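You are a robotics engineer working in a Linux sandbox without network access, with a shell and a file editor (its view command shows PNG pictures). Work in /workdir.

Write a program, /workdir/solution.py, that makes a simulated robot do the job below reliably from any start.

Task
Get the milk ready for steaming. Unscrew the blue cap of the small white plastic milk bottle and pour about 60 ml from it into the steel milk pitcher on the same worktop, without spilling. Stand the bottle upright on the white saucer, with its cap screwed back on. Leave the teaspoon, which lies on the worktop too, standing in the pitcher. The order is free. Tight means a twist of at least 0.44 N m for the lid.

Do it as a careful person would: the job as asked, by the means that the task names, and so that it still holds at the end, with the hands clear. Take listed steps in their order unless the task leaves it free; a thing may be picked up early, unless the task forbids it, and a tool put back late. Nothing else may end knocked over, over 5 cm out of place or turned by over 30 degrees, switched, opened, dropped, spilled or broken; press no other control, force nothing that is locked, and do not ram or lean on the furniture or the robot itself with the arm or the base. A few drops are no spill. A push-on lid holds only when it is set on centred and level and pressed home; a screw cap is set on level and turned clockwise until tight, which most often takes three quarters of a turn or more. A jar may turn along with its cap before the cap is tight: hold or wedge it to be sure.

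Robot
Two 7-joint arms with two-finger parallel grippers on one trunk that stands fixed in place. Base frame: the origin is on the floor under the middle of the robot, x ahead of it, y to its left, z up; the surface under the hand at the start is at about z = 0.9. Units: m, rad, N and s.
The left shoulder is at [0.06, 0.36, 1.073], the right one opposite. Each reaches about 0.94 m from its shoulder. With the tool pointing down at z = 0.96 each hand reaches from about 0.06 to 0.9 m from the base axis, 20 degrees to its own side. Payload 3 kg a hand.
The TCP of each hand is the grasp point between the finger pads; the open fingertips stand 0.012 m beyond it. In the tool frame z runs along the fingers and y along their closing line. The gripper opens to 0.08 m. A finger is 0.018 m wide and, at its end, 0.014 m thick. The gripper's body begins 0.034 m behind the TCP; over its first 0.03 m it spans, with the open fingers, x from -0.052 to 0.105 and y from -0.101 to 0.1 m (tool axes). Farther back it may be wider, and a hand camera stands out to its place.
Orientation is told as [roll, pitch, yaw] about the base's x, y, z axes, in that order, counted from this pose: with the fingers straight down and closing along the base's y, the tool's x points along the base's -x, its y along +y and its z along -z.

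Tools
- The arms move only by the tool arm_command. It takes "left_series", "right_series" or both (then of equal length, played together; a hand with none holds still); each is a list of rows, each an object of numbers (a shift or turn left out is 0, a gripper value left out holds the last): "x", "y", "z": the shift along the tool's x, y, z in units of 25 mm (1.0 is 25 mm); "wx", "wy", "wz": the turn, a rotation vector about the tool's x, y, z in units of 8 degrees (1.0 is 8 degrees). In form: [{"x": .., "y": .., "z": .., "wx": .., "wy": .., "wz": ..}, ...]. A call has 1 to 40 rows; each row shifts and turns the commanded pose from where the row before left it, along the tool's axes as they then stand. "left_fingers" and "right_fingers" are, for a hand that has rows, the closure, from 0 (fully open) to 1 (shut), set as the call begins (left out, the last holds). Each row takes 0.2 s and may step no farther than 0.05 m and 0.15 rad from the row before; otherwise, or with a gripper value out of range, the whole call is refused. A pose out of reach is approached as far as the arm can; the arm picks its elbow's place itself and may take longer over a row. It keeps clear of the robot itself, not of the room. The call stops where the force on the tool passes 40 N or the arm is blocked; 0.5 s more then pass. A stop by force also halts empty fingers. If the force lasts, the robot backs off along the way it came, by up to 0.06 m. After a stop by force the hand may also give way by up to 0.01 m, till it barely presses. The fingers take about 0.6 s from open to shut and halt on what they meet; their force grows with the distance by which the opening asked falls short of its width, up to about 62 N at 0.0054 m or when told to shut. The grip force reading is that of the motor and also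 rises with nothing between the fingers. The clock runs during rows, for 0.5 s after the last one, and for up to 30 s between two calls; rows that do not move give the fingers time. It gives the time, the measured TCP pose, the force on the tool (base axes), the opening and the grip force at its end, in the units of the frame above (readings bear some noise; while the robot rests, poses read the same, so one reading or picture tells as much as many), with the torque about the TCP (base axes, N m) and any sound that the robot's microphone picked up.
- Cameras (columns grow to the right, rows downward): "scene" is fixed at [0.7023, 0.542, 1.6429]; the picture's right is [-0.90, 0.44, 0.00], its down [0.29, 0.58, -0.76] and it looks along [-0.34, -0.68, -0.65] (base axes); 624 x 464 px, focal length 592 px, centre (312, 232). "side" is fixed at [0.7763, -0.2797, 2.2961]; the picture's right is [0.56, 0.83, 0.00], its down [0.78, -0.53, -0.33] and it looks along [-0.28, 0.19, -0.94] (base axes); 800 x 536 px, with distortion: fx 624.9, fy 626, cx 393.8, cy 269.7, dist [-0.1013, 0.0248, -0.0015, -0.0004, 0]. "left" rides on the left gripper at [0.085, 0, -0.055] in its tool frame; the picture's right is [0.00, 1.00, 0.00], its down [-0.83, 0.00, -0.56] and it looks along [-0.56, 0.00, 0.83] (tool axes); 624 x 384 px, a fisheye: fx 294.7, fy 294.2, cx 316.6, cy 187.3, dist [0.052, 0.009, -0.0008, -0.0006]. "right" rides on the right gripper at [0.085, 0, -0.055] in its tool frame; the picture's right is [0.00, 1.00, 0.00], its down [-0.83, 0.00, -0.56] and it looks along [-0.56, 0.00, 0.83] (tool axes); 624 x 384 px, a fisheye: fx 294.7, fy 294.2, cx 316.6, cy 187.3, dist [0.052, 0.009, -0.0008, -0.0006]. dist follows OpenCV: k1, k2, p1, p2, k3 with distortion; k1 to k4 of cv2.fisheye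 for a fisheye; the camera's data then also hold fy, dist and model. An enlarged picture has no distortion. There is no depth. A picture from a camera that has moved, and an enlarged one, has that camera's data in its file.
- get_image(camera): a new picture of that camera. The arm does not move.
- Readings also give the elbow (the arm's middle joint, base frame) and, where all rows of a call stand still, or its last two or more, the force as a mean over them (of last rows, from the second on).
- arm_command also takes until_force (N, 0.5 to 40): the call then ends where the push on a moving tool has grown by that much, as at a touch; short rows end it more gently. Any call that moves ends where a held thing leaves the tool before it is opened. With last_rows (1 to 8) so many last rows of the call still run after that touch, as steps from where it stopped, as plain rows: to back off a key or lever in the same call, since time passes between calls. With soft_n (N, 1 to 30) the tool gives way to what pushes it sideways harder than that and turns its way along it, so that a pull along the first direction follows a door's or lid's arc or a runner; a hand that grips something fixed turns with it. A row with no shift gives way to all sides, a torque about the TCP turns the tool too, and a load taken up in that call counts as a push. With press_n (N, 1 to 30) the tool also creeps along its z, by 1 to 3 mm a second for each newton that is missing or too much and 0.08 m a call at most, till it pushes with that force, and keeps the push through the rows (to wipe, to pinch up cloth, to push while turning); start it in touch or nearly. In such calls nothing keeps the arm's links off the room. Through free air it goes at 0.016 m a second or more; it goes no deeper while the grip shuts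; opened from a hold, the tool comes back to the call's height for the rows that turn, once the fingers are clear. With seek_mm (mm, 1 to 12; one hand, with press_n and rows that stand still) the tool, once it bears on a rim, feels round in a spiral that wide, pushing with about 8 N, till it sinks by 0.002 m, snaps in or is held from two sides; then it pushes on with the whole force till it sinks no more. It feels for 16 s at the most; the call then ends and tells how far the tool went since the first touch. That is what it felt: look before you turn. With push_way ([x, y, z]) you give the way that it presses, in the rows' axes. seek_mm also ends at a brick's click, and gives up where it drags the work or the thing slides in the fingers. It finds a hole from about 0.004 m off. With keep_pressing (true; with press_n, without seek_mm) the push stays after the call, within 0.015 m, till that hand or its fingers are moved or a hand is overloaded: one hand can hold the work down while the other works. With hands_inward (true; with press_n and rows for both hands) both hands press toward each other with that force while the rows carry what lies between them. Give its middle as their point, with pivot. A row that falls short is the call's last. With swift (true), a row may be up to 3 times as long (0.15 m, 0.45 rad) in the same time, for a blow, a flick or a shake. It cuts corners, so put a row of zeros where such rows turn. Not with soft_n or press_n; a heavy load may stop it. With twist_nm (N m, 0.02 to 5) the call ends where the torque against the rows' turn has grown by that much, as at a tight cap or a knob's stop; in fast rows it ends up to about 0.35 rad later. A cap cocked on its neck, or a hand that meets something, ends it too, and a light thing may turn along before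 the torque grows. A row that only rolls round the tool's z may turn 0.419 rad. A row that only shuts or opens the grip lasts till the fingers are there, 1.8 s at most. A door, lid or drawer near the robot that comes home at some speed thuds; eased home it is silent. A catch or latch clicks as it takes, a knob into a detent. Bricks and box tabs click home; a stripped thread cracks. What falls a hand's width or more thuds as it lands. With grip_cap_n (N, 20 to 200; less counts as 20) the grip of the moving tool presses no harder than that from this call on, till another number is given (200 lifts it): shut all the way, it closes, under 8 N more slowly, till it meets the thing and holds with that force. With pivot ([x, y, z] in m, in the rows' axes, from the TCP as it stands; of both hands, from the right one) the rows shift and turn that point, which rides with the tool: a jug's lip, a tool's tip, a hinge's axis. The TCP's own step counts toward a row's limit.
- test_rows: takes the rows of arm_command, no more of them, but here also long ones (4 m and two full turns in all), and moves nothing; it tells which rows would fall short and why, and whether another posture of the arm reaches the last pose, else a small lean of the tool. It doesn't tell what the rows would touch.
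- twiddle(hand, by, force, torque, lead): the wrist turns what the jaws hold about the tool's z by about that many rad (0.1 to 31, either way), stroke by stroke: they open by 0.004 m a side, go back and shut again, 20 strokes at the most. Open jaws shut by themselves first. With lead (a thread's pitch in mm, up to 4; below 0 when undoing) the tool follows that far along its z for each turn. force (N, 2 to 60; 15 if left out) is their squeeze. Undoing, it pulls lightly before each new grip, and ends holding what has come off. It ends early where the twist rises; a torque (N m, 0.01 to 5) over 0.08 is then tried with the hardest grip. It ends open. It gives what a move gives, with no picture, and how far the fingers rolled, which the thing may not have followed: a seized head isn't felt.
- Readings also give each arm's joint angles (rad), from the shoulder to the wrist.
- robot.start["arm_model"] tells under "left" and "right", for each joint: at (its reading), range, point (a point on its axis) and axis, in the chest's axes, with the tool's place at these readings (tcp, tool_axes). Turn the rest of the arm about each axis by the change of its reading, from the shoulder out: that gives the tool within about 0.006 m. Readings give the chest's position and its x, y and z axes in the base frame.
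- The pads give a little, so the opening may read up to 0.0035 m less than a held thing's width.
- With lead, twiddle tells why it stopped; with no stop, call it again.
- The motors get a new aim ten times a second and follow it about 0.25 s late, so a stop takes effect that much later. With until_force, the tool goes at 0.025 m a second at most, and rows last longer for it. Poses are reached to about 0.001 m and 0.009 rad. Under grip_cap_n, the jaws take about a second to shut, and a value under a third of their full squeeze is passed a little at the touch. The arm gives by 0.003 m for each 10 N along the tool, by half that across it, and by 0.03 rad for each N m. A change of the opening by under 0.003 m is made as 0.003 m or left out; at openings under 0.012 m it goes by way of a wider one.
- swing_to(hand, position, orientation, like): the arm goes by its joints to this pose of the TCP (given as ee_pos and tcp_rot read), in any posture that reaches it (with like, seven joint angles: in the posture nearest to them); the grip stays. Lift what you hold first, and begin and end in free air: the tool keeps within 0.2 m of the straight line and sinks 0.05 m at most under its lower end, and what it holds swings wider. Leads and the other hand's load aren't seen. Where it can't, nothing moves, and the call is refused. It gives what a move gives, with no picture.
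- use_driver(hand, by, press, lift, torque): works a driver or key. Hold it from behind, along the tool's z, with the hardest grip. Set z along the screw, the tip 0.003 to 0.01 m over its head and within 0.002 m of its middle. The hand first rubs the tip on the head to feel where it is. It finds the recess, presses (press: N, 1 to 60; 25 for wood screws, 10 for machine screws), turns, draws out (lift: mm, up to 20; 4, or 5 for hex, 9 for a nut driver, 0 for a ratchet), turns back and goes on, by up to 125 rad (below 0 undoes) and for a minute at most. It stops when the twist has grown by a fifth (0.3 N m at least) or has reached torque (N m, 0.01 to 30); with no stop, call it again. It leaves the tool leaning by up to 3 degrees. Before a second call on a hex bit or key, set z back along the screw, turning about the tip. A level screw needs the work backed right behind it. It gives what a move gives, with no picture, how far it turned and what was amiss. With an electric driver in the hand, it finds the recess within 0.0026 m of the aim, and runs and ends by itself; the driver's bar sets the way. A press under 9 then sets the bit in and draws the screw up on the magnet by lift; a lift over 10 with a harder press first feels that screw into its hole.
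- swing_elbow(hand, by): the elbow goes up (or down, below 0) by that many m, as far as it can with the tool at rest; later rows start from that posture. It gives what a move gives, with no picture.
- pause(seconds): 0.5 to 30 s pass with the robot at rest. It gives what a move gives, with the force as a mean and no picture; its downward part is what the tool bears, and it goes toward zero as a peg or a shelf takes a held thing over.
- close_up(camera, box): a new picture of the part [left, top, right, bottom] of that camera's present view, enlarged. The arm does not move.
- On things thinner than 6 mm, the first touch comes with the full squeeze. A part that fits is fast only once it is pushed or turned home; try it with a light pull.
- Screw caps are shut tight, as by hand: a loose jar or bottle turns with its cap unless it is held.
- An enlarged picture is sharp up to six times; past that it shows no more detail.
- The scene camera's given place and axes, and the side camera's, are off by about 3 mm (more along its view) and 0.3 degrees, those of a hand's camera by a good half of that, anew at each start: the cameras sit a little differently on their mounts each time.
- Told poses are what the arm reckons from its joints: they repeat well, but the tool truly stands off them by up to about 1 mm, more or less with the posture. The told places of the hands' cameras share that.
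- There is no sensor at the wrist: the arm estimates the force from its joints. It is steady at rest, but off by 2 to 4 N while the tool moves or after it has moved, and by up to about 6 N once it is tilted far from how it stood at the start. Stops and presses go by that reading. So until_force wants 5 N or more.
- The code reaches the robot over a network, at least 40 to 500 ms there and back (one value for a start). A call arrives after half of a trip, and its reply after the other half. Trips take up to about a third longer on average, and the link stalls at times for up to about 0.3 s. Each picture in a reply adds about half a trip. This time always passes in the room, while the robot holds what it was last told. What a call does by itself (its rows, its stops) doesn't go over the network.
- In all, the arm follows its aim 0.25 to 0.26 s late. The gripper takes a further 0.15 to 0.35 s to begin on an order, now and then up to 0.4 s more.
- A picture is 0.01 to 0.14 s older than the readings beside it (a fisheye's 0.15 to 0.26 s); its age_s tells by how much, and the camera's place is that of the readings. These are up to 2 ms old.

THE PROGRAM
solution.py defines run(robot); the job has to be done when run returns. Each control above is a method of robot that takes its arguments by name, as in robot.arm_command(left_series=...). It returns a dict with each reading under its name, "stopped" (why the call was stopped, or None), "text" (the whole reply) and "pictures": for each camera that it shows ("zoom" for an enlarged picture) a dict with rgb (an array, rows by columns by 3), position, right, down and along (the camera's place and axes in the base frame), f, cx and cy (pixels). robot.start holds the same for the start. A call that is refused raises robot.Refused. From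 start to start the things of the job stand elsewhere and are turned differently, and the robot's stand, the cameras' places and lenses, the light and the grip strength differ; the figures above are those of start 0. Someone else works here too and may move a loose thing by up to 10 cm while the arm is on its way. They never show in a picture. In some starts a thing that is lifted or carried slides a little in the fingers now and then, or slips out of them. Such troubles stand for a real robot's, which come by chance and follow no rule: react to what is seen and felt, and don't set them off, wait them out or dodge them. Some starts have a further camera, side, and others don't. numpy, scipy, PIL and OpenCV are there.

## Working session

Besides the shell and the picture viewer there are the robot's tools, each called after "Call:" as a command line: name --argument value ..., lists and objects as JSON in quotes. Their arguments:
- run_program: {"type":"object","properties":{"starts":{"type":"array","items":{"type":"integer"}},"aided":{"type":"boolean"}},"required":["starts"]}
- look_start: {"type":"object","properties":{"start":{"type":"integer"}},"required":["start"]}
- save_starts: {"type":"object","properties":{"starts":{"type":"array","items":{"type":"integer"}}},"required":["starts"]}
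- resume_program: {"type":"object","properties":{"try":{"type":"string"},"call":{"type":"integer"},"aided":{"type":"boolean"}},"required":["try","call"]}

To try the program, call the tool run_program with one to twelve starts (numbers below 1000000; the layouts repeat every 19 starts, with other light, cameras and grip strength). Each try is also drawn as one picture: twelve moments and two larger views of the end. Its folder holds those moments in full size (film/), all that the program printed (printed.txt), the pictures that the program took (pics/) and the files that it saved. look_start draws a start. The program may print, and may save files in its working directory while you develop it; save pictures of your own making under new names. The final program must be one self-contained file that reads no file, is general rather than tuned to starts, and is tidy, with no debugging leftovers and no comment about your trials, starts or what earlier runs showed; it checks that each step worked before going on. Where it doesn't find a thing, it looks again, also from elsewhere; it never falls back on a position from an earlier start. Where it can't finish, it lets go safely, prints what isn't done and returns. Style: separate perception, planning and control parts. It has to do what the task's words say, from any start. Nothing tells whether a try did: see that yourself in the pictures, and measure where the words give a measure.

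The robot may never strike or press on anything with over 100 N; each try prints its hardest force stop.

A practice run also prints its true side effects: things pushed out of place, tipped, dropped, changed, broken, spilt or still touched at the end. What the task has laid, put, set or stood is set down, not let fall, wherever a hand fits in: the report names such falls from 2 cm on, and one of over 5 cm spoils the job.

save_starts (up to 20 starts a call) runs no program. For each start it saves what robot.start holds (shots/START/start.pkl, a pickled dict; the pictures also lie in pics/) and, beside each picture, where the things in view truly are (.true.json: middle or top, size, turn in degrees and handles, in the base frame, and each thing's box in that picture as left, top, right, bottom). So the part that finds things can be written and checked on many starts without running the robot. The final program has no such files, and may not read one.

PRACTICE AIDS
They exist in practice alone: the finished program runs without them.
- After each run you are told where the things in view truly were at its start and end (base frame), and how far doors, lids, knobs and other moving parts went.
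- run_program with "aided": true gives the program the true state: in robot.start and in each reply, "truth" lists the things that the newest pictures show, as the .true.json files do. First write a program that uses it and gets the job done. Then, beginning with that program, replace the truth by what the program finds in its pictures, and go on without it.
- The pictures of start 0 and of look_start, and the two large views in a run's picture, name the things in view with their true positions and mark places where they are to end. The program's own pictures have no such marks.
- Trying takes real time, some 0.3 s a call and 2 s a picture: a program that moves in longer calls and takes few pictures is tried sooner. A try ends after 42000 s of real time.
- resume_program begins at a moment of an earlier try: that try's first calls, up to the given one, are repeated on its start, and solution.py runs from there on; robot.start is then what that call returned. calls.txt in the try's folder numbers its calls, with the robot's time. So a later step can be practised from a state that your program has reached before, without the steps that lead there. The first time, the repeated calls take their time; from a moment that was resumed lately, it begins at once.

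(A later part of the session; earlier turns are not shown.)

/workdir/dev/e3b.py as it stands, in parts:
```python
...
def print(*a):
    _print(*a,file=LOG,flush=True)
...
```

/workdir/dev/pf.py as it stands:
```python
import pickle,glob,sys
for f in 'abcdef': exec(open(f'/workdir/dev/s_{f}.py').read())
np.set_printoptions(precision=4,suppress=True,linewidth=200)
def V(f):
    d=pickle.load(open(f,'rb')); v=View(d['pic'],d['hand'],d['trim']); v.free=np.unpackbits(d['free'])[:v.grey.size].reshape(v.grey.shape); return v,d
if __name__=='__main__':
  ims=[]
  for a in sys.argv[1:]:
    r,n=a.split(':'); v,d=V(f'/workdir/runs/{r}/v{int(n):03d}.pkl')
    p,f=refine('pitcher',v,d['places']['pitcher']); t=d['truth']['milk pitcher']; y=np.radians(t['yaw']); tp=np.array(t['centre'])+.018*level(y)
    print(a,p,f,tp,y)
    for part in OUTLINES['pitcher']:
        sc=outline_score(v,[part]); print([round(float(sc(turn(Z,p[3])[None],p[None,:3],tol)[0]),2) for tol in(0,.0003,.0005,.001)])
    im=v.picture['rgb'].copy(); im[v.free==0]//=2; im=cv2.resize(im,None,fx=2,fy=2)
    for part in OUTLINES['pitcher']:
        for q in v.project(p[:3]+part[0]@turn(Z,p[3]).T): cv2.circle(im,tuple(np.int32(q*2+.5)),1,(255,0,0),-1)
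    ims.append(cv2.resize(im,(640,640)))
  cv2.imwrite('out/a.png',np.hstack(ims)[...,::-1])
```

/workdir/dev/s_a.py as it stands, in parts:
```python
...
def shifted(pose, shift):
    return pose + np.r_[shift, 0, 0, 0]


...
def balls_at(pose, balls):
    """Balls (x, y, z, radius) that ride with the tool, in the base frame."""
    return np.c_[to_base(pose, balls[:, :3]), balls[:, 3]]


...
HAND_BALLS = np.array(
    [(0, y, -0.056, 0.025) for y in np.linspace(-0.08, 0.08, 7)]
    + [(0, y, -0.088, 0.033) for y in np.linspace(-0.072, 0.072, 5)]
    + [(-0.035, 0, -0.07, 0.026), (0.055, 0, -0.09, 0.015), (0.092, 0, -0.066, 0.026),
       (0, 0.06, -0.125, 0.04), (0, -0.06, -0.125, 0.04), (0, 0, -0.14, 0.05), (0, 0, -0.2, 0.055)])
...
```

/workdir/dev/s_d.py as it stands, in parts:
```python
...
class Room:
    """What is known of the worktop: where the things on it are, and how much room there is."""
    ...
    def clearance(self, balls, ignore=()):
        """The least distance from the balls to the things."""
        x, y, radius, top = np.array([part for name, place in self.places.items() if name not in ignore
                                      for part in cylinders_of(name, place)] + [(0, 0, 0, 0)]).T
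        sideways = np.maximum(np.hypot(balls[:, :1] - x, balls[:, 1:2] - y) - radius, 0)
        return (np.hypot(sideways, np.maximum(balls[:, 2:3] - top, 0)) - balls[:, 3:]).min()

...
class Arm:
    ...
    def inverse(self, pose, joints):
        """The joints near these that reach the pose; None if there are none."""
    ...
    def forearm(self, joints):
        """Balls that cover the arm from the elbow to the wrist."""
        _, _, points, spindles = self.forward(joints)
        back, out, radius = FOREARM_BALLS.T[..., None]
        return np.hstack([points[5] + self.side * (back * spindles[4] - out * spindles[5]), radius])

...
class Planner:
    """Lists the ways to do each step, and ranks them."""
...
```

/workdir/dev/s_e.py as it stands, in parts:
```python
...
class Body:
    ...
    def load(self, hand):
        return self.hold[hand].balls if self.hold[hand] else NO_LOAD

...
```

```bash
cd /workdir/dev && cat > /tmp/fc.py <<'E'
import sys; sys.path.insert(0,'/workdir/dev')
from pf import *
R=pickle.load(open('/workdir/runs/021_start117/room.pkl','rb')); P=Planner(R['start'])
for n in 154,179,189:
    v,d=V(f'/workdir/runs/021_start117/v{n}.pkl'); room=Room(d['places'],R['bare'],R['open']); arm=P.arms['right']; pose,j=d['state']['right']
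    j2=arm.inverse(shifted(pose,-0.026*Z),j)
    print(n, room.clearance(arm.forearm(j)), room.clearance(arm.forearm(j2)), room.clearance(balls_at(shifted(pose,-0.026*Z),HAND_BALLS),['spoon'])); print(arm.forearm(j2))
E
python3 /tmp/fc.py; grep -n -B3 -A3 "TROUBLE" ../runs/021_start113/log.txt | grep -v "get_image\|close_up\|{'stopped" | cut -c1-200; grep -n -A9 "screw_cap_on arm_command {until_force: 6" ../runs/021_start115/log.txt | cut -c1-330
```

```text
154 0.05499767569145901 0.04163057682704881 0.04602662882663968
[[ 0.3832 -0.2556  1.2784  0.065 ]
 [ 0.4443 -0.2181  1.2429  0.065 ]
 [ 0.4978 -0.1853  1.2118  0.065 ]
 [ 0.5322 -0.1153  1.2099  0.055 ]
 [ 0.5865 -0.0526  1.1891  0.04  ]
 [ 0.6564 -0.0147  1.1467  0.06  ]
 [ 0.6735 -0.0776  1.1097  0.06  ]]
179 0.06663154134129692 0.05373291880745282 0.0380505424524114
[[ 0.3787 -0.2316  1.2506  0.065 ]
 [ 0.448  -0.2038  1.2218  0.065 ]
 [ 0.5086 -0.1795  1.1965  0.065 ]
 [ 0.5528 -0.1151  1.1983  0.055 ]
 [ 0.6175 -0.0613  1.1835  0.04  ]
 [ 0.6961 -0.0344  1.1487  0.06  ]
 [ 0.7077 -0.0996  1.1136  0.06  ]]
189 0.07805474217970809 0.06509098271528554 0.0179665660563769
[[ 0.3911 -0.2611  1.2301  0.065 ]
 [ 0.4641 -0.2393  1.2058  0.065 ]
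 [ 0.528  -0.2202  1.1845  0.065 ]
 [ 0.5765 -0.1591  1.1877  0.055 ]
 [ 0.6458 -0.1104  1.1763  0.04  ]
 [ 0.7286 -0.0903  1.1469  0.06  ]
 [ 0.738  -0.1575  1.1148  0.06  ]]
173-   choose ('right', array([ 0.6778, -0.3196,  1.0949,  0.0669,  0.007 , -0.0348]), 1.93, 3) 1.5 s
174-139 t=326.4 approach/go arm_command {right: 16} | r [0.6547, -0.2301, 1.0819] [0.009, -0.002, 0.22] F[0.8, 3.3, -3.1] g0.0271 0.0 el[0.2, -0.34, 1.37] | STOP stopped in row 8 (right hand): the hel
176:   TROUBLE the right hand did not get where it was sent (stopped in row 8 (right hand): the held thing left the tool; the commanded pose is now the measured one)
177-140 t=328.8 attempt/recover pause {seconds: 1.5} 
178-141 t=330.9 attempt/recover arm_command {right: 6} | r [0.6545, -0.2311, 1.1716] [0.009, -0.002, 0.22] F[-0.3, 0.6, -1.7] g0.0 9.2 el[0.19, -0.34, 1.37] 
179-   choose ('right', array([ 0.6537, -0.2293,  1.2   ,  0.2167,  0.    , -0.    ]), 0.0, 1) 0.7 s
--
255-   refine spoon [ 0.5252  0.1898  0.9    -2.4707] 0.06
257-   refine spoon [0.4485 0.1999 0.9    0.5557] 0.42
258:   TROUBLE no clear way was found
259-202 t=423.3 attempt/recover pause {seconds: 1.5} 
260-203 t=425.4 attempt/recover arm_command {left: 6} | l [0.4389, 0.2504, 1.2898] [0.0, -0.005, 0.704] F[-0.7, 0.2, -0.8] g0.0223 0.0 el[-0.01, 0.36, 1.39] 
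261-204 t=428.8 park/travel arm_command {left: 13} | l [0.38, 0.4797, 1.4003] [-0.002, 0.006, 0.002] F[0.0, 0.5, 0.4] g0.0223 0.1 el[-0.02, 0.41, 1.38] 
--
307-   choose ('left', array([ 0.3894,  0.0411,  1.1296, -1.7976, -0.    , -0.8029]), 11.61, 4) 1.8 s
308-243 t=518.8 stand_spoon/go arm_command {left: 40} | l [0.537, 0.1099, 0.9441] [-0.003, 0.611, -0.246] F[1.8, 0.5, 0.6] g0.0 41.6 el[0.26, 0.27, 1.32] | STOP stopped in row 13 (left hand): the held
310:   TROUBLE the left hand did not get where it was sent (stopped in row 13 (left hand): the held thing left the tool; the commanded pose is now the measured one)
311-244 t=521.2 attempt/recover pause {seconds: 1.5} 
312-245 t=523.3 attempt/recover arm_command {left: 6} | l [0.5874, 0.0981, 1.0181] [-0.003, 0.611, -0.246] F[0.4, -0.1, 0.5] g0.0 41.4 el[0.28, 0.26, 1.29] 
313-246 t=529.3 park/travel arm_command {left: 26} | l [0.3798, 0.4802, 1.4003] [0.0, 0.002, 0.005] F[0.6, 0.8, 2.2] g0.0 41.0 el[-0.02, 0.39, 1.39] 
209:158 t=250.1 close_bottle/screw_cap_on arm_command {until_force: 6.0, left: 13} | l [0.5199, 0.0472, 1.2406] [-0.007, 0.012, 0.0] F[1.1, 1.2, 2.4] g0.0405 41.7 el[0.13, 0.31, 1.39] | STOP stopped in row 10 (left hand): the force on the tool changed by as much as was asked; the commanded pose now lies on the row's line, as far
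210-    {'stopped in row 10 (left hand)': "the force on the tool changed by as much as was asked; the commanded pose now lies on the row's line, as far along as the tool got"} [[-0.11, 0.2, 0.03]]
211-159 t=303.1 close_bottle/screw_cap_on twiddle {hand: left, by: 14.0, force: 30, torque: 0.65, lead: 3} | l [0.5194, 0.0487, 1.2393] [-0.012, 0.01, -1.333] F[0.3, -0.5, 0.9] g0.0619 0.0 el[0.13, 0.31, 1.39] | STOP the twist at the wrist rose to the torque asked for
212-    {'fingers rolled': 11.519, 'strokes': 6} [[0.0, -0.01, 0.16]]
213-160 t=306.3 shut_on_top/take arm_command {left: 9, left_fingers: 1.0, grip_cap_n: 45} | l [0.5195, 0.0487, 1.2393] [-0.012, 0.01, -1.333] F[-0.1, -0.5, 0.9] g0.0397 42.7 el[0.13, 0.31, 1.39] 
214-161 t=306.3 shut_on_top/measure get_image {camera: left} 
215-162 t=306.3 shut_on_top/measure close_up {camera: left, box: [202, 178, 431, 384]} 
216-   held bottle shift [  1.6   0.2 -12.6] swing -3.0 at [0.5211 0.0489 1.2292] fit 0.44
217-163 t=308.2 close_bottle/screw_cap_on arm_command {until_force: 8.0, left: 8} | l [0.5196, 0.0489, 1.2418] [-0.011, 0.01, -1.333] F[0.5, 0.0, -2.0] g0.0397 42.8 el[0.13, 0.31, 1.39] | STOP stopped in row 5 (left hand): the force on the tool changed by as much as was asked; the commanded pose now lies on the row's line, as fa
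218-    {'stopped in row 5 (left hand)': "the force on the tool changed by as much as was asked; the commanded pose now lies on the row's line, as far along as the tool got"} [[-0.06, -0.01, 0.12]]
```

View /workdir/runs/021_start113/film.png

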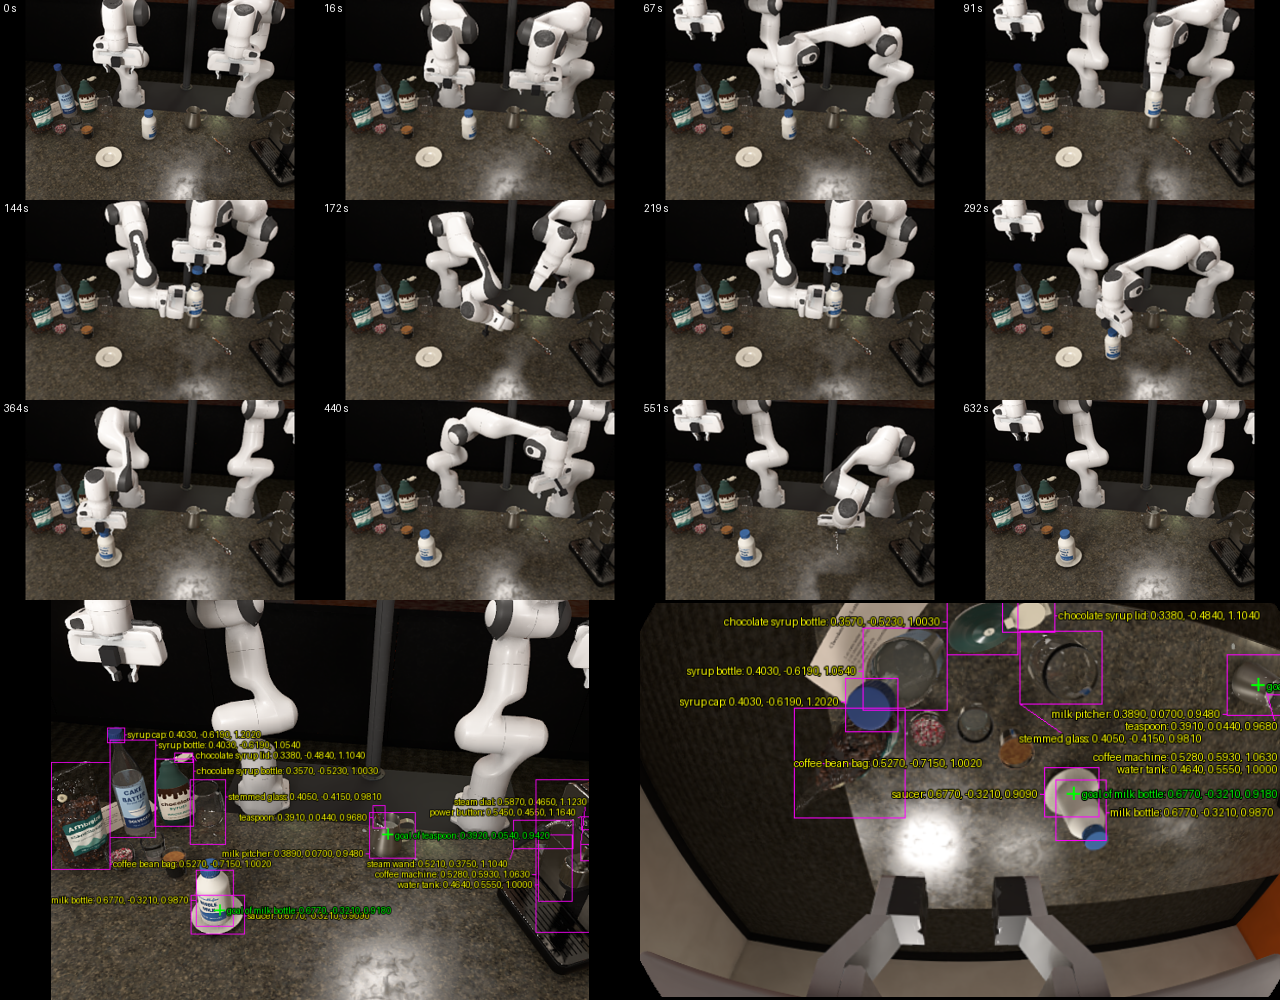

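```bash
cd /workdir/dev && grep -v "get_image\|close_up\|{'stopped\|level\|fill/" ../runs/021_start115/log.txt | sed -n '22,150p' | sed 's/arm_command//; s/grip_cap_n/cap/' | cut -c1-185
```

```text
    {'heard': 'thud', 'stopped in row 11 (left hand)': 'the held thing left the tool; the commanded pose is now the measured one'} [[0.01, 0.04, 0.07]]
   TROUBLE the left hand did not get where it was sent (stopped in row 11 (left hand): the held thing left the tool; the commanded pose is now the measured one)
40 t=73.7 attempt/recover pause {seconds: 1.5} 
41 t=75.5 attempt/recover  {left: 6} | l [0.5084, -0.0026, 1.1878] [0.004, -0.005, -1.407] F[1.6, -0.2, 0.7] g0.0 41.6 el[0.14, 0.3, 1.39] 
   choose ('left', array([ 0.5107, -0.0013,  1.2   , -0.6757,  0.    ,  0.    ]), 0.0, 1) 0.2 s
43 t=78.5 find/go  {left: 12} | l [0.5106, -0.0007, 1.2008] [0.003, 0.0, -0.674] F[0.3, 0.5, 0.1] g0.0 41.9 el[0.14, 0.3, 1.38] 
   refine bottle [ 0.5089 -0.0048  0.9     0.    ] 0.0
   refine bottle [ 0.5463 -0.0146  0.9     0.    ] 0.07
   refine bottle [0.5976 0.0169 0.9    0.    ] 0.04
   refine bottle [ 0.5792 -0.0433  0.9     0.    ] 0.0
   refine lying bottle [ 0.5167 -0.0009  0.9     0.1048] 0.11
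   refine lying bottle [ 0.6433 -0.0276  0.9     0.5797] 0.36
   TROUBLE the bottle has turned out to be the lying bottle
52 t=82.8 attempt/recover pause {seconds: 1.5} 
53 t=84.7 attempt/recover  {left: 6} | l [0.5101, -0.0005, 1.2902] [0.003, 0.0, -0.675] F[0.1, 0.4, 1.5] g0.0 40.8 el[0.15, 0.3, 1.38] 
54 t=89.1 park/travel  {left: 19} | l [0.3795, 0.4794, 1.3991] [0.0, -0.003, -0.006] F[0.9, 0.9, 0.0] g0.0 41.4 el[-0.02, 0.37, 1.39] 
   choose ('right', array([ 0.6291, -0.0369,  0.9415,  0.5797,  0.    ,  0.    ]), 0.0, 3) 0.5 s
56 t=94.6 approach/go  {right: 24} | r [0.6288, -0.0371, 1.1314] [0.006, 0.0, 0.576] F[0.4, 1.8, -1.5] g0.08 0.1 el[0.22, -0.29, 1.35] 
   refine lying bottle [ 0.6346 -0.0241  0.9     0.5485] 0.58
59 t=96.7 raise_fallen_bottle/approach  {right: 5, right_fingers: 0.0, cap: 200} | r [0.6287, -0.037, 1.1316] [0.006, -0.002, 0.576] F[0.2, 1.8, -1.6] g0.08 0.1 el[0.22, -0.29, 1.35] 
60 t=98.9 raise_fallen_bottle/approach  {right: 8} | r [0.6204, -0.0339, 1.0111] [-0.007, 0.005, 0.558] F[-1.3, 2.3, 0.6] g0.08 0.2 el[0.24, -0.29, 1.34] 
   refine lying bottle [ 0.6433 -0.0213  0.9     0.5605] 0.19
   refine lying bottle [ 0.6806 -0.0249  0.9    -2.1024] 0.18
   refine lying bottle [ 0.6487 -0.071   0.9     2.3514] 0.09
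   refine lying bottle [ 0.6507 -0.0059  0.9     0.3243] 0.11
66 t=103.1 raise_fallen_bottle/approach  {right: 8} | r [0.6201, -0.0327, 1.1319] [-0.002, -0.005, 0.541] F[0.9, 3.3, -1.2] g0.08 0.1 el[0.22, -0.29, 1.35] 
   choose ('right', array([ 0.6346, -0.0241,  1.2   ,  0.5288,  0.    ,  0.    ]), 0.0, 1) 0.4 s
68 t=104.8 find/go  {right: 5} | r [0.6346, -0.0248, 1.2] [0.005, -0.002, 0.532] F[-1.1, 1.8, -0.4] g0.08 0.0 el[0.24, -0.28, 1.34] 
   refine lying bottle [ 0.6332 -0.0255  0.9     0.5517] 0.55
   choose ('right', array([ 0.6187, -0.0344,  0.9415,  0.5517,  0.    ,  0.    ]), 0.18, 3) 0.7 s
72 t=107.0 approach/go  {right: 5} | r [0.6189, -0.0352, 1.1319] [-0.002, 0.003, 0.546] F[0.3, 1.0, -0.1] g0.08 0.0 el[0.22, -0.29, 1.35] 
   refine lying bottle [ 0.635  -0.0241  0.9     0.5517] 0.59
75 t=109.0 raise_fallen_bottle/approach  {right: 5, right_fingers: 0.0, cap: 200} | r [0.6189, -0.0351, 1.1319] [-0.002, 0.005, 0.546] F[0.2, 1.0, -0.2] g0.08 0.0 el[0.22, -0.29, 1.35] 
76 t=111.1 raise_fallen_bottle/approach  {right: 8} | r [0.6207, -0.032, 1.0112] [0.003, 0.0, 0.555] F[-1.1, 2.2, 0.8] g0.08 0.0 el[0.24, -0.29, 1.34] 
   refine lying bottle [ 0.6437 -0.0212  0.9     0.5629] 0.2
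   refine lying bottle [ 0.6805 -0.0247  0.9    -2.0984] 0.18
   refine lying bottle [ 0.6513 -0.0748  0.9     2.3514] 0.14
   refine lying bottle [ 0.6514 -0.0062  0.9     0.3091] 0.12
82 t=118.4 open_bottle/raise_fallen_bottle  {until_force: 8.0, right: 24} | r [0.6207, -0.0323, 0.9418] [-0.004, -0.005, 0.555] F[-1.6, 2.1, 0.1] g0.08 0.1 el[0.26, -0.28, 1.32] 
83 t=121.0 raise_fallen_bottle/take  {right: 9, right_fingers: 1.0, cap: 50} | r [0.6204, -0.0321, 0.942] [-0.003, -0.009, 0.555] F[-2.8, 2.4, 3.6] g0.0669 53.8 el[0.26, -0.28, 1.32] 
84 t=123.2 open_bottle/raise_fallen_bottle  {right: 8} | r [0.621, -0.0331, 1.0103] [-0.002, 0.011, 0.548] F[-0.9, 2.1, -4.9] g0.0669 53.4 el[0.24, -0.29, 1.34] 
85 t=129.6 raise_fallen_bottle/travel  {right: 29} | r [0.6596, -0.2002, 1.2601] [0.0, 0.003, 0.797] F[-1.1, 3.2, -4.9] g0.0667 52.1 el[0.21, -0.33, 1.36] 
86 t=138.2 open_bottle/raise_fallen_bottle  {right: 40} | r [0.5272, -0.0574, 1.1568] [-0.089, -1.487, 1.617] F[0.9, 3.7, -3.9] g0.0659 48.5 el[0.11, -0.35, 1.4] 
87 t=141.8 open_bottle/raise_fallen_bottle  {right: 15} | r [0.5196, 0.0396, 1.15] [-2.963, -1.569, -1.742] F[1.9, 3.2, -5.1] g0.0659 48.7 el[0.14, -0.32, 1.39] 
88 t=145.9 present_bottle/travel  {left: 18} | l [0.5427, 0.0465, 1.3321] [-0.003, 0.003, 0.006] F[1.2, 2.4, 0.4] g0.0 41.1 el[0.18, 0.3, 1.37] 
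90 t=148.3 take_cap/grip_top  {left: 5, left_fingers: 0.125, cap: 200} | l [0.5429, 0.0467, 1.3322] [-0.003, 0.004, 0.007] F[1.2, 2.4, 0.5] g0.0699 0.1 el[0.18, 0.3, 1.37] 
   held bottle shift [ 1.4  5.4 -1.3] swing -0.1 at [0.521  0.0501 1.2407] fit 0.46
   held body shift [ 1.4  5.5 -4.3] swing -0.1 at [0.521  0.0501 1.2377] fit 0.46
93 t=154.7 take_cap/grip_top  {left: 27} | l [0.5207, 0.0504, 1.2383] [0.0, 0.002, -1.569] F[1.8, 1.1, 0.8] g0.0699 0.1 el[0.12, 0.31, 1.39] 
94 t=158.3 shut_on_top/take  {left: 9, left_fingers: 1.0, cap: 45} | l [0.5202, 0.0502, 1.2383] [-0.004, 0.002, -1.569] F[-0.5, 2.2, 1.4] g0.0405 42.5 el[0.13, 0.32, 1.39] 
   held bottle shift [ 2.1 -2.1 -1.2] swing -1.5 at [0.5223 0.0481 1.2396] fit 0.42
97 t=181.8 take_cap/unscrew twiddle {hand: left, by: -12.0, force: 45, torque: 2.0, lead: -3} | l [0.5208, 0.0504, 1.2473] [-0.005, 0.007, 1.039] F[0.0, 1.0, -0.2] g0.0405 41.9 el[0.12,
    {'fingers rolled': -5.76, 'strokes': 3} [[-0.1, 0.02, 0.02]]
98 t=183.4 take_cap/unscrew  {left: 5} | l [0.5202, 0.0499, 1.2768] [-0.005, 0.007, 1.039] F[-1.0, 0.2, 0.1] g0.0405 41.5 el[0.13, 0.31, 1.39] 
99 t=187.3 present_bottle/travel  {left: 17} | l [0.5404, 0.046, 1.3325] [0.0, 0.002, 0.0] F[1.1, 1.3, -0.5] g0.0405 41.8 el[0.18, 0.3, 1.37] 
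   held body shift [-0.1  1.7 -1.2] swing 0.5 at [0.5211 0.0529 1.2372] fit 0.6
   held cap shift [ 1.   0.4 -0.2] swing -0.3 at [0.5414 0.0464 1.3348] fit 0.61
104 t=190.4 pour/travel  {left: 8} | l [0.52, 0.1402, 1.3602] [-0.002, 0.0, 0.001] F[0.5, 0.5, 0.4] g0.0405 41.2 el[0.12, 0.33, 1.39] 
   choose ('right', array([ 0.4248, -0.0832,  1.0355,  1.8884,  0.    , -0.0929]), 12.45, 5) 2.1 s
106 t=194.0 pour/go  {right: 11} | r [0.4099, -0.0392, 1.1381] [-0.037, -1.431, 1.922] F[1.1, 3.3, -3.4] g0.0652 44.8 el[0.07, -0.35, 1.4] 
   choose ('left', array([ 0.461 ,  0.0887,  1.1927, -2.3004,  0.    , -0.2793]), 5.28, 1) 2.0 s
108 t=201.6 watch_pitcher/go  {left: 34} | l [0.4614, 0.0895, 1.1916] [0.0, -0.274, -2.299] F[1.6, 0.1, 1.4] g0.0405 41.9 el[0.07, 0.34, 1.4] 
   refine pitcher [0.3931 0.0139 0.9    0.24  ] 0.75
111 t=205.1 attempt/pour  {right: 13} | r [0.4144, -0.0535, 1.0455] [0.011, -1.225, 1.881] F[0.7, 4.2, -2.1] g0.0652 45.1 el[0.1, -0.34, 1.4] 
   refine pitcher [0.3931 0.014  0.9    0.24  ] 0.7
116 t=207.6 pour/fill  {right: 6} | r [0.4193, -0.072, 1.0098] [-0.009, -0.916, 1.896] F[-0.8, 4.2, -3.6] g0.0652 45.0 el[0.09, -0.34, 1.4] 
118 t=208.8 pour/fill  {right: 2} | r [0.4223, -0.0783, 1.0074] [0.002, -0.773, 1.883] F[1.2, 4.2, -4.9] g0.0652 44.8 el[0.08, -0.34, 1.4] 
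120 t=209.9 pour/fill  {right: 2} | r [0.4228, -0.0821, 1.0058] [0.005, -0.635, 1.89] F[-0.7, 2.9, -3.2] g0.0652 44.6 el[0.07, -0.34, 1.4] 
122 t=211.1 pour/fill  {right: 2} | r [0.4244, -0.0842, 1.0071] [-0.003, -0.552, 1.886] F[0.2, 3.6, -5.5] g0.0652 44.3 el[0.07, -0.34, 1.4] 
124 t=212.2 pour/fill  {right: 2} | r [0.4239, -0.0843, 1.0078] [0.003, -0.478, 1.89] F[1.6, 3.2, -4.8] g0.0652 44.9 el[0.06, -0.34, 1.4] 
126 t=213.4 pour/fill  {right: 2} | r [0.4243, -0.0858, 1.0115] [-0.003, -0.427, 1.892] F[-1.1, 2.8, -5.0] g0.0652 44.7 el[0.06, -0.34, 1.4] 
128 t=214.5 pour/fill  {right: 2} | r [0.425, -0.0865, 1.0122] [0.003, -0.379, 1.888] F[0.0, 2.3, -3.0] g0.0652 45.0 el[0.06, -0.33, 1.4] 
130 t=215.7 pour/fill  {right: 2} | r [0.424, -0.0856, 1.013] [0.001, -0.368, 1.888] F[0.7, 3.5, -4.4] g0.0652 44.5 el[0.06, -0.33, 1.4] 
132 t=216.8 pour/fill  {right: 2} | r [0.4243, -0.0855, 1.0142] [0.0, -0.347, 1.889] F[-1.1, 2.4, -5.6] g0.0652 44.8 el[0.06, -0.33, 1.4] 
134 t=218.0 pour/fill  {right: 2} | r [0.4251, -0.0866, 1.0154] [0.0, -0.337, 1.89] F[-0.3, 2.2, -4.4] g0.0652 44.6 el[0.06, -0.33, 1.4] 
136 t=219.1 pour/fill  {right: 2} | r [0.4239, -0.0856, 1.0166] [-0.002, -0.316, 1.884] F[0.1, 3.0, -6.8] g0.0652 44.9 el[0.05, -0.33, 1.4] 
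138 t=220.4 pour/fill  {right: 2} | r [0.4256, -0.0859, 1.0166] [0.003, -0.302, 1.89] F[-1.1, 2.4, -2.9] g0.0652 44.3 el[0.06, -0.33, 1.4] 
140 t=221.5 pour/fill  {right: 2} | r [0.4243, -0.0856, 1.0177] [0.003, -0.302, 1.89] F[0.2, 2.4, -3.7] g0.0652 44.6 el[0.05, -0.33, 1.4] 
142 t=224.0 pour/fill  {right: 9} | r [0.4238, -0.0833, 1.0059] [-0.007, -0.581, 1.888] F[-0.1, 2.9, -3.5] g0.0652 44.7 el[0.07, -0.34, 1.4] 
144 t=226.9 pour/fill  {right: 10} | r [0.4135, -0.0544, 1.046] [-0.009, -1.233, 1.892] F[1.3, 2.6, -3.4] g0.0652 45.0 el[0.1, -0.34, 1.4] 
145 t=230.1 attempt/pour  {right: 13} | r [0.4097, -0.0388, 1.1383] [0.007, -1.424, 1.883] F[-0.4, 2.9, -5.6] g0.0652 44.7 el[0.07, -0.35, 1.4] 
146 t=238.1 present_bottle/travel  {left: 37} | l [0.5202, 0.1396, 1.36] [-0.004, 0.002, -0.002] F[0.2, 0.9, 1.5] g0.0405 41.8 el[0.12, 0.33, 1.39] 
147 t=241.7 present_bottle/travel  {right: 15} | r [0.5183, 0.0343, 1.1554] [2.66, -1.567, -1.08] F[1.8, 4.4, -2.4] g0.0652 44.5 el[0.14, -0.32, 1.39] 
148 t=243.5 present_bottle/travel  {left: 6} | l [0.5401, 0.0453, 1.3321] [-0.002, 0.002, -0.002] F[1.4, 0.3, 0.8] g0.0405 42.2 el[0.18, 0.3, 1.37] 
   held body shift [ 0.   2.1 -8. ] swing -0.6 at [0.5199 0.0483 1.2338] fit 0.62
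   held cap shift [-0.2  0.4  0.1] swing 0.0 at [0.5409 0.0461 1.3345] fit 0.62
   held body shift [ 0.  -0.1  0.1] swing -0.2 at [0.5199 0.0482 1.2339] fit 0.61
   held cap shift [ 0.  -0.1 -0. ] swing 0.0 at [0.5409 0.046  1.3345] fit 0.62
157 t=247.6 close_bottle/screw_cap_on  {left: 9} | l [0.5194, 0.0482, 1.254] [0.0, 0.005, 0.0] F[-0.2, 0.8, 0.9] g0.0405 41.9 el[0.13, 0.31, 1.39] 
158 t=250.1 close_bottle/screw_cap_on  {until_force: 6.0, left: 13} | l [0.5199, 0.0472, 1.2406] [-0.007, 0.012, 0.0] F[1.1, 1.2, 2.4] g0.0405 41.7 el[0.13, 0.31, 1.39] | STOP stopped i
159 t=303.1 close_bottle/screw_cap_on twiddle {hand: left, by: 14.0, force: 30, torque: 0.65, lead: 3} | l [0.5194, 0.0487, 1.2393] [-0.012, 0.01, -1.333] F[0.3, -0.5, 0.9] g0.0619 0.0 
    {'fingers rolled': 11.519, 'strokes': 6} [[0.0, -0.01, 0.16]]
160 t=306.3 shut_on_top/take  {left: 9, left_fingers: 1.0, cap: 45} | l [0.5195, 0.0487, 1.2393] [-0.012, 0.01, -1.333] F[-0.1, -0.5, 0.9] g0.0397 42.7 el[0.13, 0.31, 1.39] 
   held bottle shift [  1.6   0.2 -12.6] swing -3.0 at [0.5211 0.0489 1.2292] fit 0.44
163 t=308.2 close_bottle/screw_cap_on  {until_force: 8.0, left: 8} | l [0.5196, 0.0489, 1.2418] [-0.011, 0.01, -1.333] F[0.5, 0.0, -2.0] g0.0397 42.8 el[0.13, 0.31, 1.39] | STOP stopped
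164 t=309.4 close_bottle/screw_cap_on  {left: 3} | l [0.5195, 0.0488, 1.2411] [-0.011, 0.009, -1.333] F[0.7, 1.6, 4.2] g0.0397 43.0 el[0.13, 0.31, 1.39] 
165 t=311.4 stand_bottle/hand_back  {right: 5, right_fingers: 0.0, cap: 200} | r [0.5187, 0.034, 1.1562] [2.122, -1.567, -0.543] F[1.8, 4.2, -0.7] g0.08 0.0 el[0.14, -0.32, 1.39] 
166 t=313.4 stand_bottle/hand_back  {right: 7} | r [0.5188, -0.0559, 1.1559] [2.168, -1.569, -0.588] F[0.3, 4.3, -0.9] g0.08 0.0 el[0.12, -0.35, 1.4] 
167 t=322.0 stand_bottle/hand_back  {right: 40} | r [0.4404, -0.5213, 1.358] [0.005, 0.005, 0.068] F[-0.4, 2.9, -1.6] g0.08 0.0 el[0.03, -0.36, 1.4] 
168 t=323.4 stand_bottle/hand_back  {right: 4} | r [0.4199, -0.55, 1.3704] [0.0, -0.004, -0.004] F[-0.4, 2.9, -1.6] g0.08 0.0 el[0.02, -0.36, 1.4] 
   choose ('left', array([ 0.499 , -0.1613,  1.0661, -0.8688, -0.012 ,  0.0628]), 1.71, 3) 1.0 s
   choose ('left', array([ 0.499 , -0.1613,  1.1011, -0.8688, -0.012 ,  0.0628]), 9.02, 2) 1.2 s
171 t=328.1 put_aside/go  {left: 18} | l [0.4992, -0.1614, 1.1024] [-0.012, 0.058, -0.868] F[0.7, 2.3, -1.8] g0.0397 42.7 el[0.22, 0.22, 1.32] 
   held bottle shift [-0.2  0.1  1.7] swing 2.9 at [ 0.5   -0.16   1.094] fit 0.51
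174 t=330.1 put_aside/put_down  {left: 5} | l [0.4988, -0.1612, 1.0724] [-0.01, 0.019, -0.866] F[1.3, -0.1, -3.2] g0.0397 42.5 el[0.22, 0.22, 1.32] 
175 t=332.2 put_aside/put_down  {until_force: 7.0, left: 11} | l [0.4992, -0.1619, 1.0656] [-0.009, 0.018, -0.867] F[0.9, 0.2, -1.3] g0.0397 42.6 el[0.22, 0.22, 1.32] | STOP stopped in 
176 t=334.4 put_aside/put_down  {left: 5, left_fingers: 0.125, cap: 200} | l [0.4994, -0.1608, 1.0661] [-0.016, 0.012, -0.867] F[0.9, -0.1, 0.5] g0.0697 0.0 el[0.22, 0.22, 1.32] 
177 t=335.8 put_aside/put_down  {left: 4} | l [0.4984, -0.1607, 1.1005] [-0.017, 0.012, -0.867] F[1.5, 0.5, -0.1] g0.0697 0.0 el[0.22, 0.23, 1.33] 
178 t=342.4 park/travel  {left: 30} | l [0.3813, 0.4793, 1.4018] [-0.002, -0.006, -0.002] F[0.4, 0.3, 0.4] g0.0697 0.1 el[-0.02, 0.38, 1.39] 
   choose ('right', array([ 0.5   , -0.16  ,  1.2   ,  0.4264,  0.    ,  0.    ]), 0.0, 1) 1.9 s
180 t=346.3 find/go  {right: 16} | r [0.4995, -0.1595, 1.1998] [-0.002, 0.002, 0.422] F[1.6, 2.8, -0.1] g0.08 0.1 el[0.05, -0.33, 1.4] 
   refine bottle [ 0.4996 -0.1626  0.9     0.    ] 0.85
   choose ('right', array([ 0.4996, -0.1626,  1.0535,  0.4218,  0.    ,  0.    ]), 0.0, 3) 0.5 s
184 t=348.1 approach/go  {right: 4} | r [0.5003, -0.1631, 1.1433] [-0.002, 0.002, 0.422] F[-0.1, 1.3, 0.1] g0.08 0.1 el[0.05, -0.33, 1.4] 
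   refine bottle [ 0.4996 -0.1626  0.9     0.    ] 0.82
187 t=350.2 lift/approach  {right: 5, right_fingers: 0.125, cap: 200} | r [0.5003, -0.1632, 1.1434] [0.005, -0.004, 0.422] F[-0.2, 2.3, -0.4] g0.0699 0.1 el[0.05, -0.33, 1.4] 
188 t=351.8 lift/approach  {right: 5} | r [0.4989, -0.1631, 1.0835] [-0.002, 0.002, 0.423] F[-1.2, 2.4, -0.3] g0.0699 0.0 el[0.07, -0.33, 1.4] 
   refine bottle [ 0.5002 -0.1624  0.9     0.    ] 0.57
191 t=355.9 bring_bottle/lift  {until_force: 8.0, right: 16} | r [0.5005, -0.1624, 1.053] [-0.002, 0.002, 0.423] F[0.3, 2.3, -0.3] g0.0699 0.1 el[0.08, -0.33, 1.4] 
192 t=359.2 lift/take  {right: 9, right_fingers: 1.0, cap: 45} | r [0.5005, -0.1626, 1.0531] [0.0, 0.002, 0.425] F[-0.6, 1.9, 1.2] g0.0405 42.6 el[0.08, -0.33, 1.4] 
193 t=360.8 bring_bottle/lift  {right: 5} | r [0.5006, -0.1621, 1.0806] [0.0, 0.002, 0.425] F[1.1, 2.6, -4.4] g0.0405 42.4 el[0.07, -0.33, 1.4] 
   held bottle shift [-1.5  0.1  0.7] swing -1.1 at [ 0.4988 -0.162   1.0843] fit 0.52
   choose ('right', array([ 0.6843, -0.2152,  1.0603,  0.229 , -0.002 ,  0.022 ]), 0.0, 3) 1.2 s
   choose ('right', array([ 0.6843, -0.2152,  1.0953,  0.229 , -0.002 ,  0.022 ]), 1.9, 3) 1.5 s
198 t=365.2 approach/go  {right: 15} | r [0.6845, -0.2154, 1.0961] [-0.005, 0.021, 0.227] F[0.6, 2.9, -4.2] g0.0405 41.8 el[0.23, -0.34, 1.35] 
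   held bottle shift [ 0.1 -0.6 -0.1] swing -0.1 at [ 0.6829 -0.2155  1.0997] fit 0.51
   refine saucer [ 0.6836 -0.2179  0.9     0.    ] 0.85
203 t=367.3 stand_bottle/approach  {right: 4} | r [0.6845, -0.218, 1.0782] [-0.005, 0.021, 0.227] F[-0.8, 1.9, -3.3] g0.0405 42.1 el[0.23, -0.34, 1.35] 
   refine saucer [ 0.6836 -0.2179  0.9     0.    ] 0.82
```

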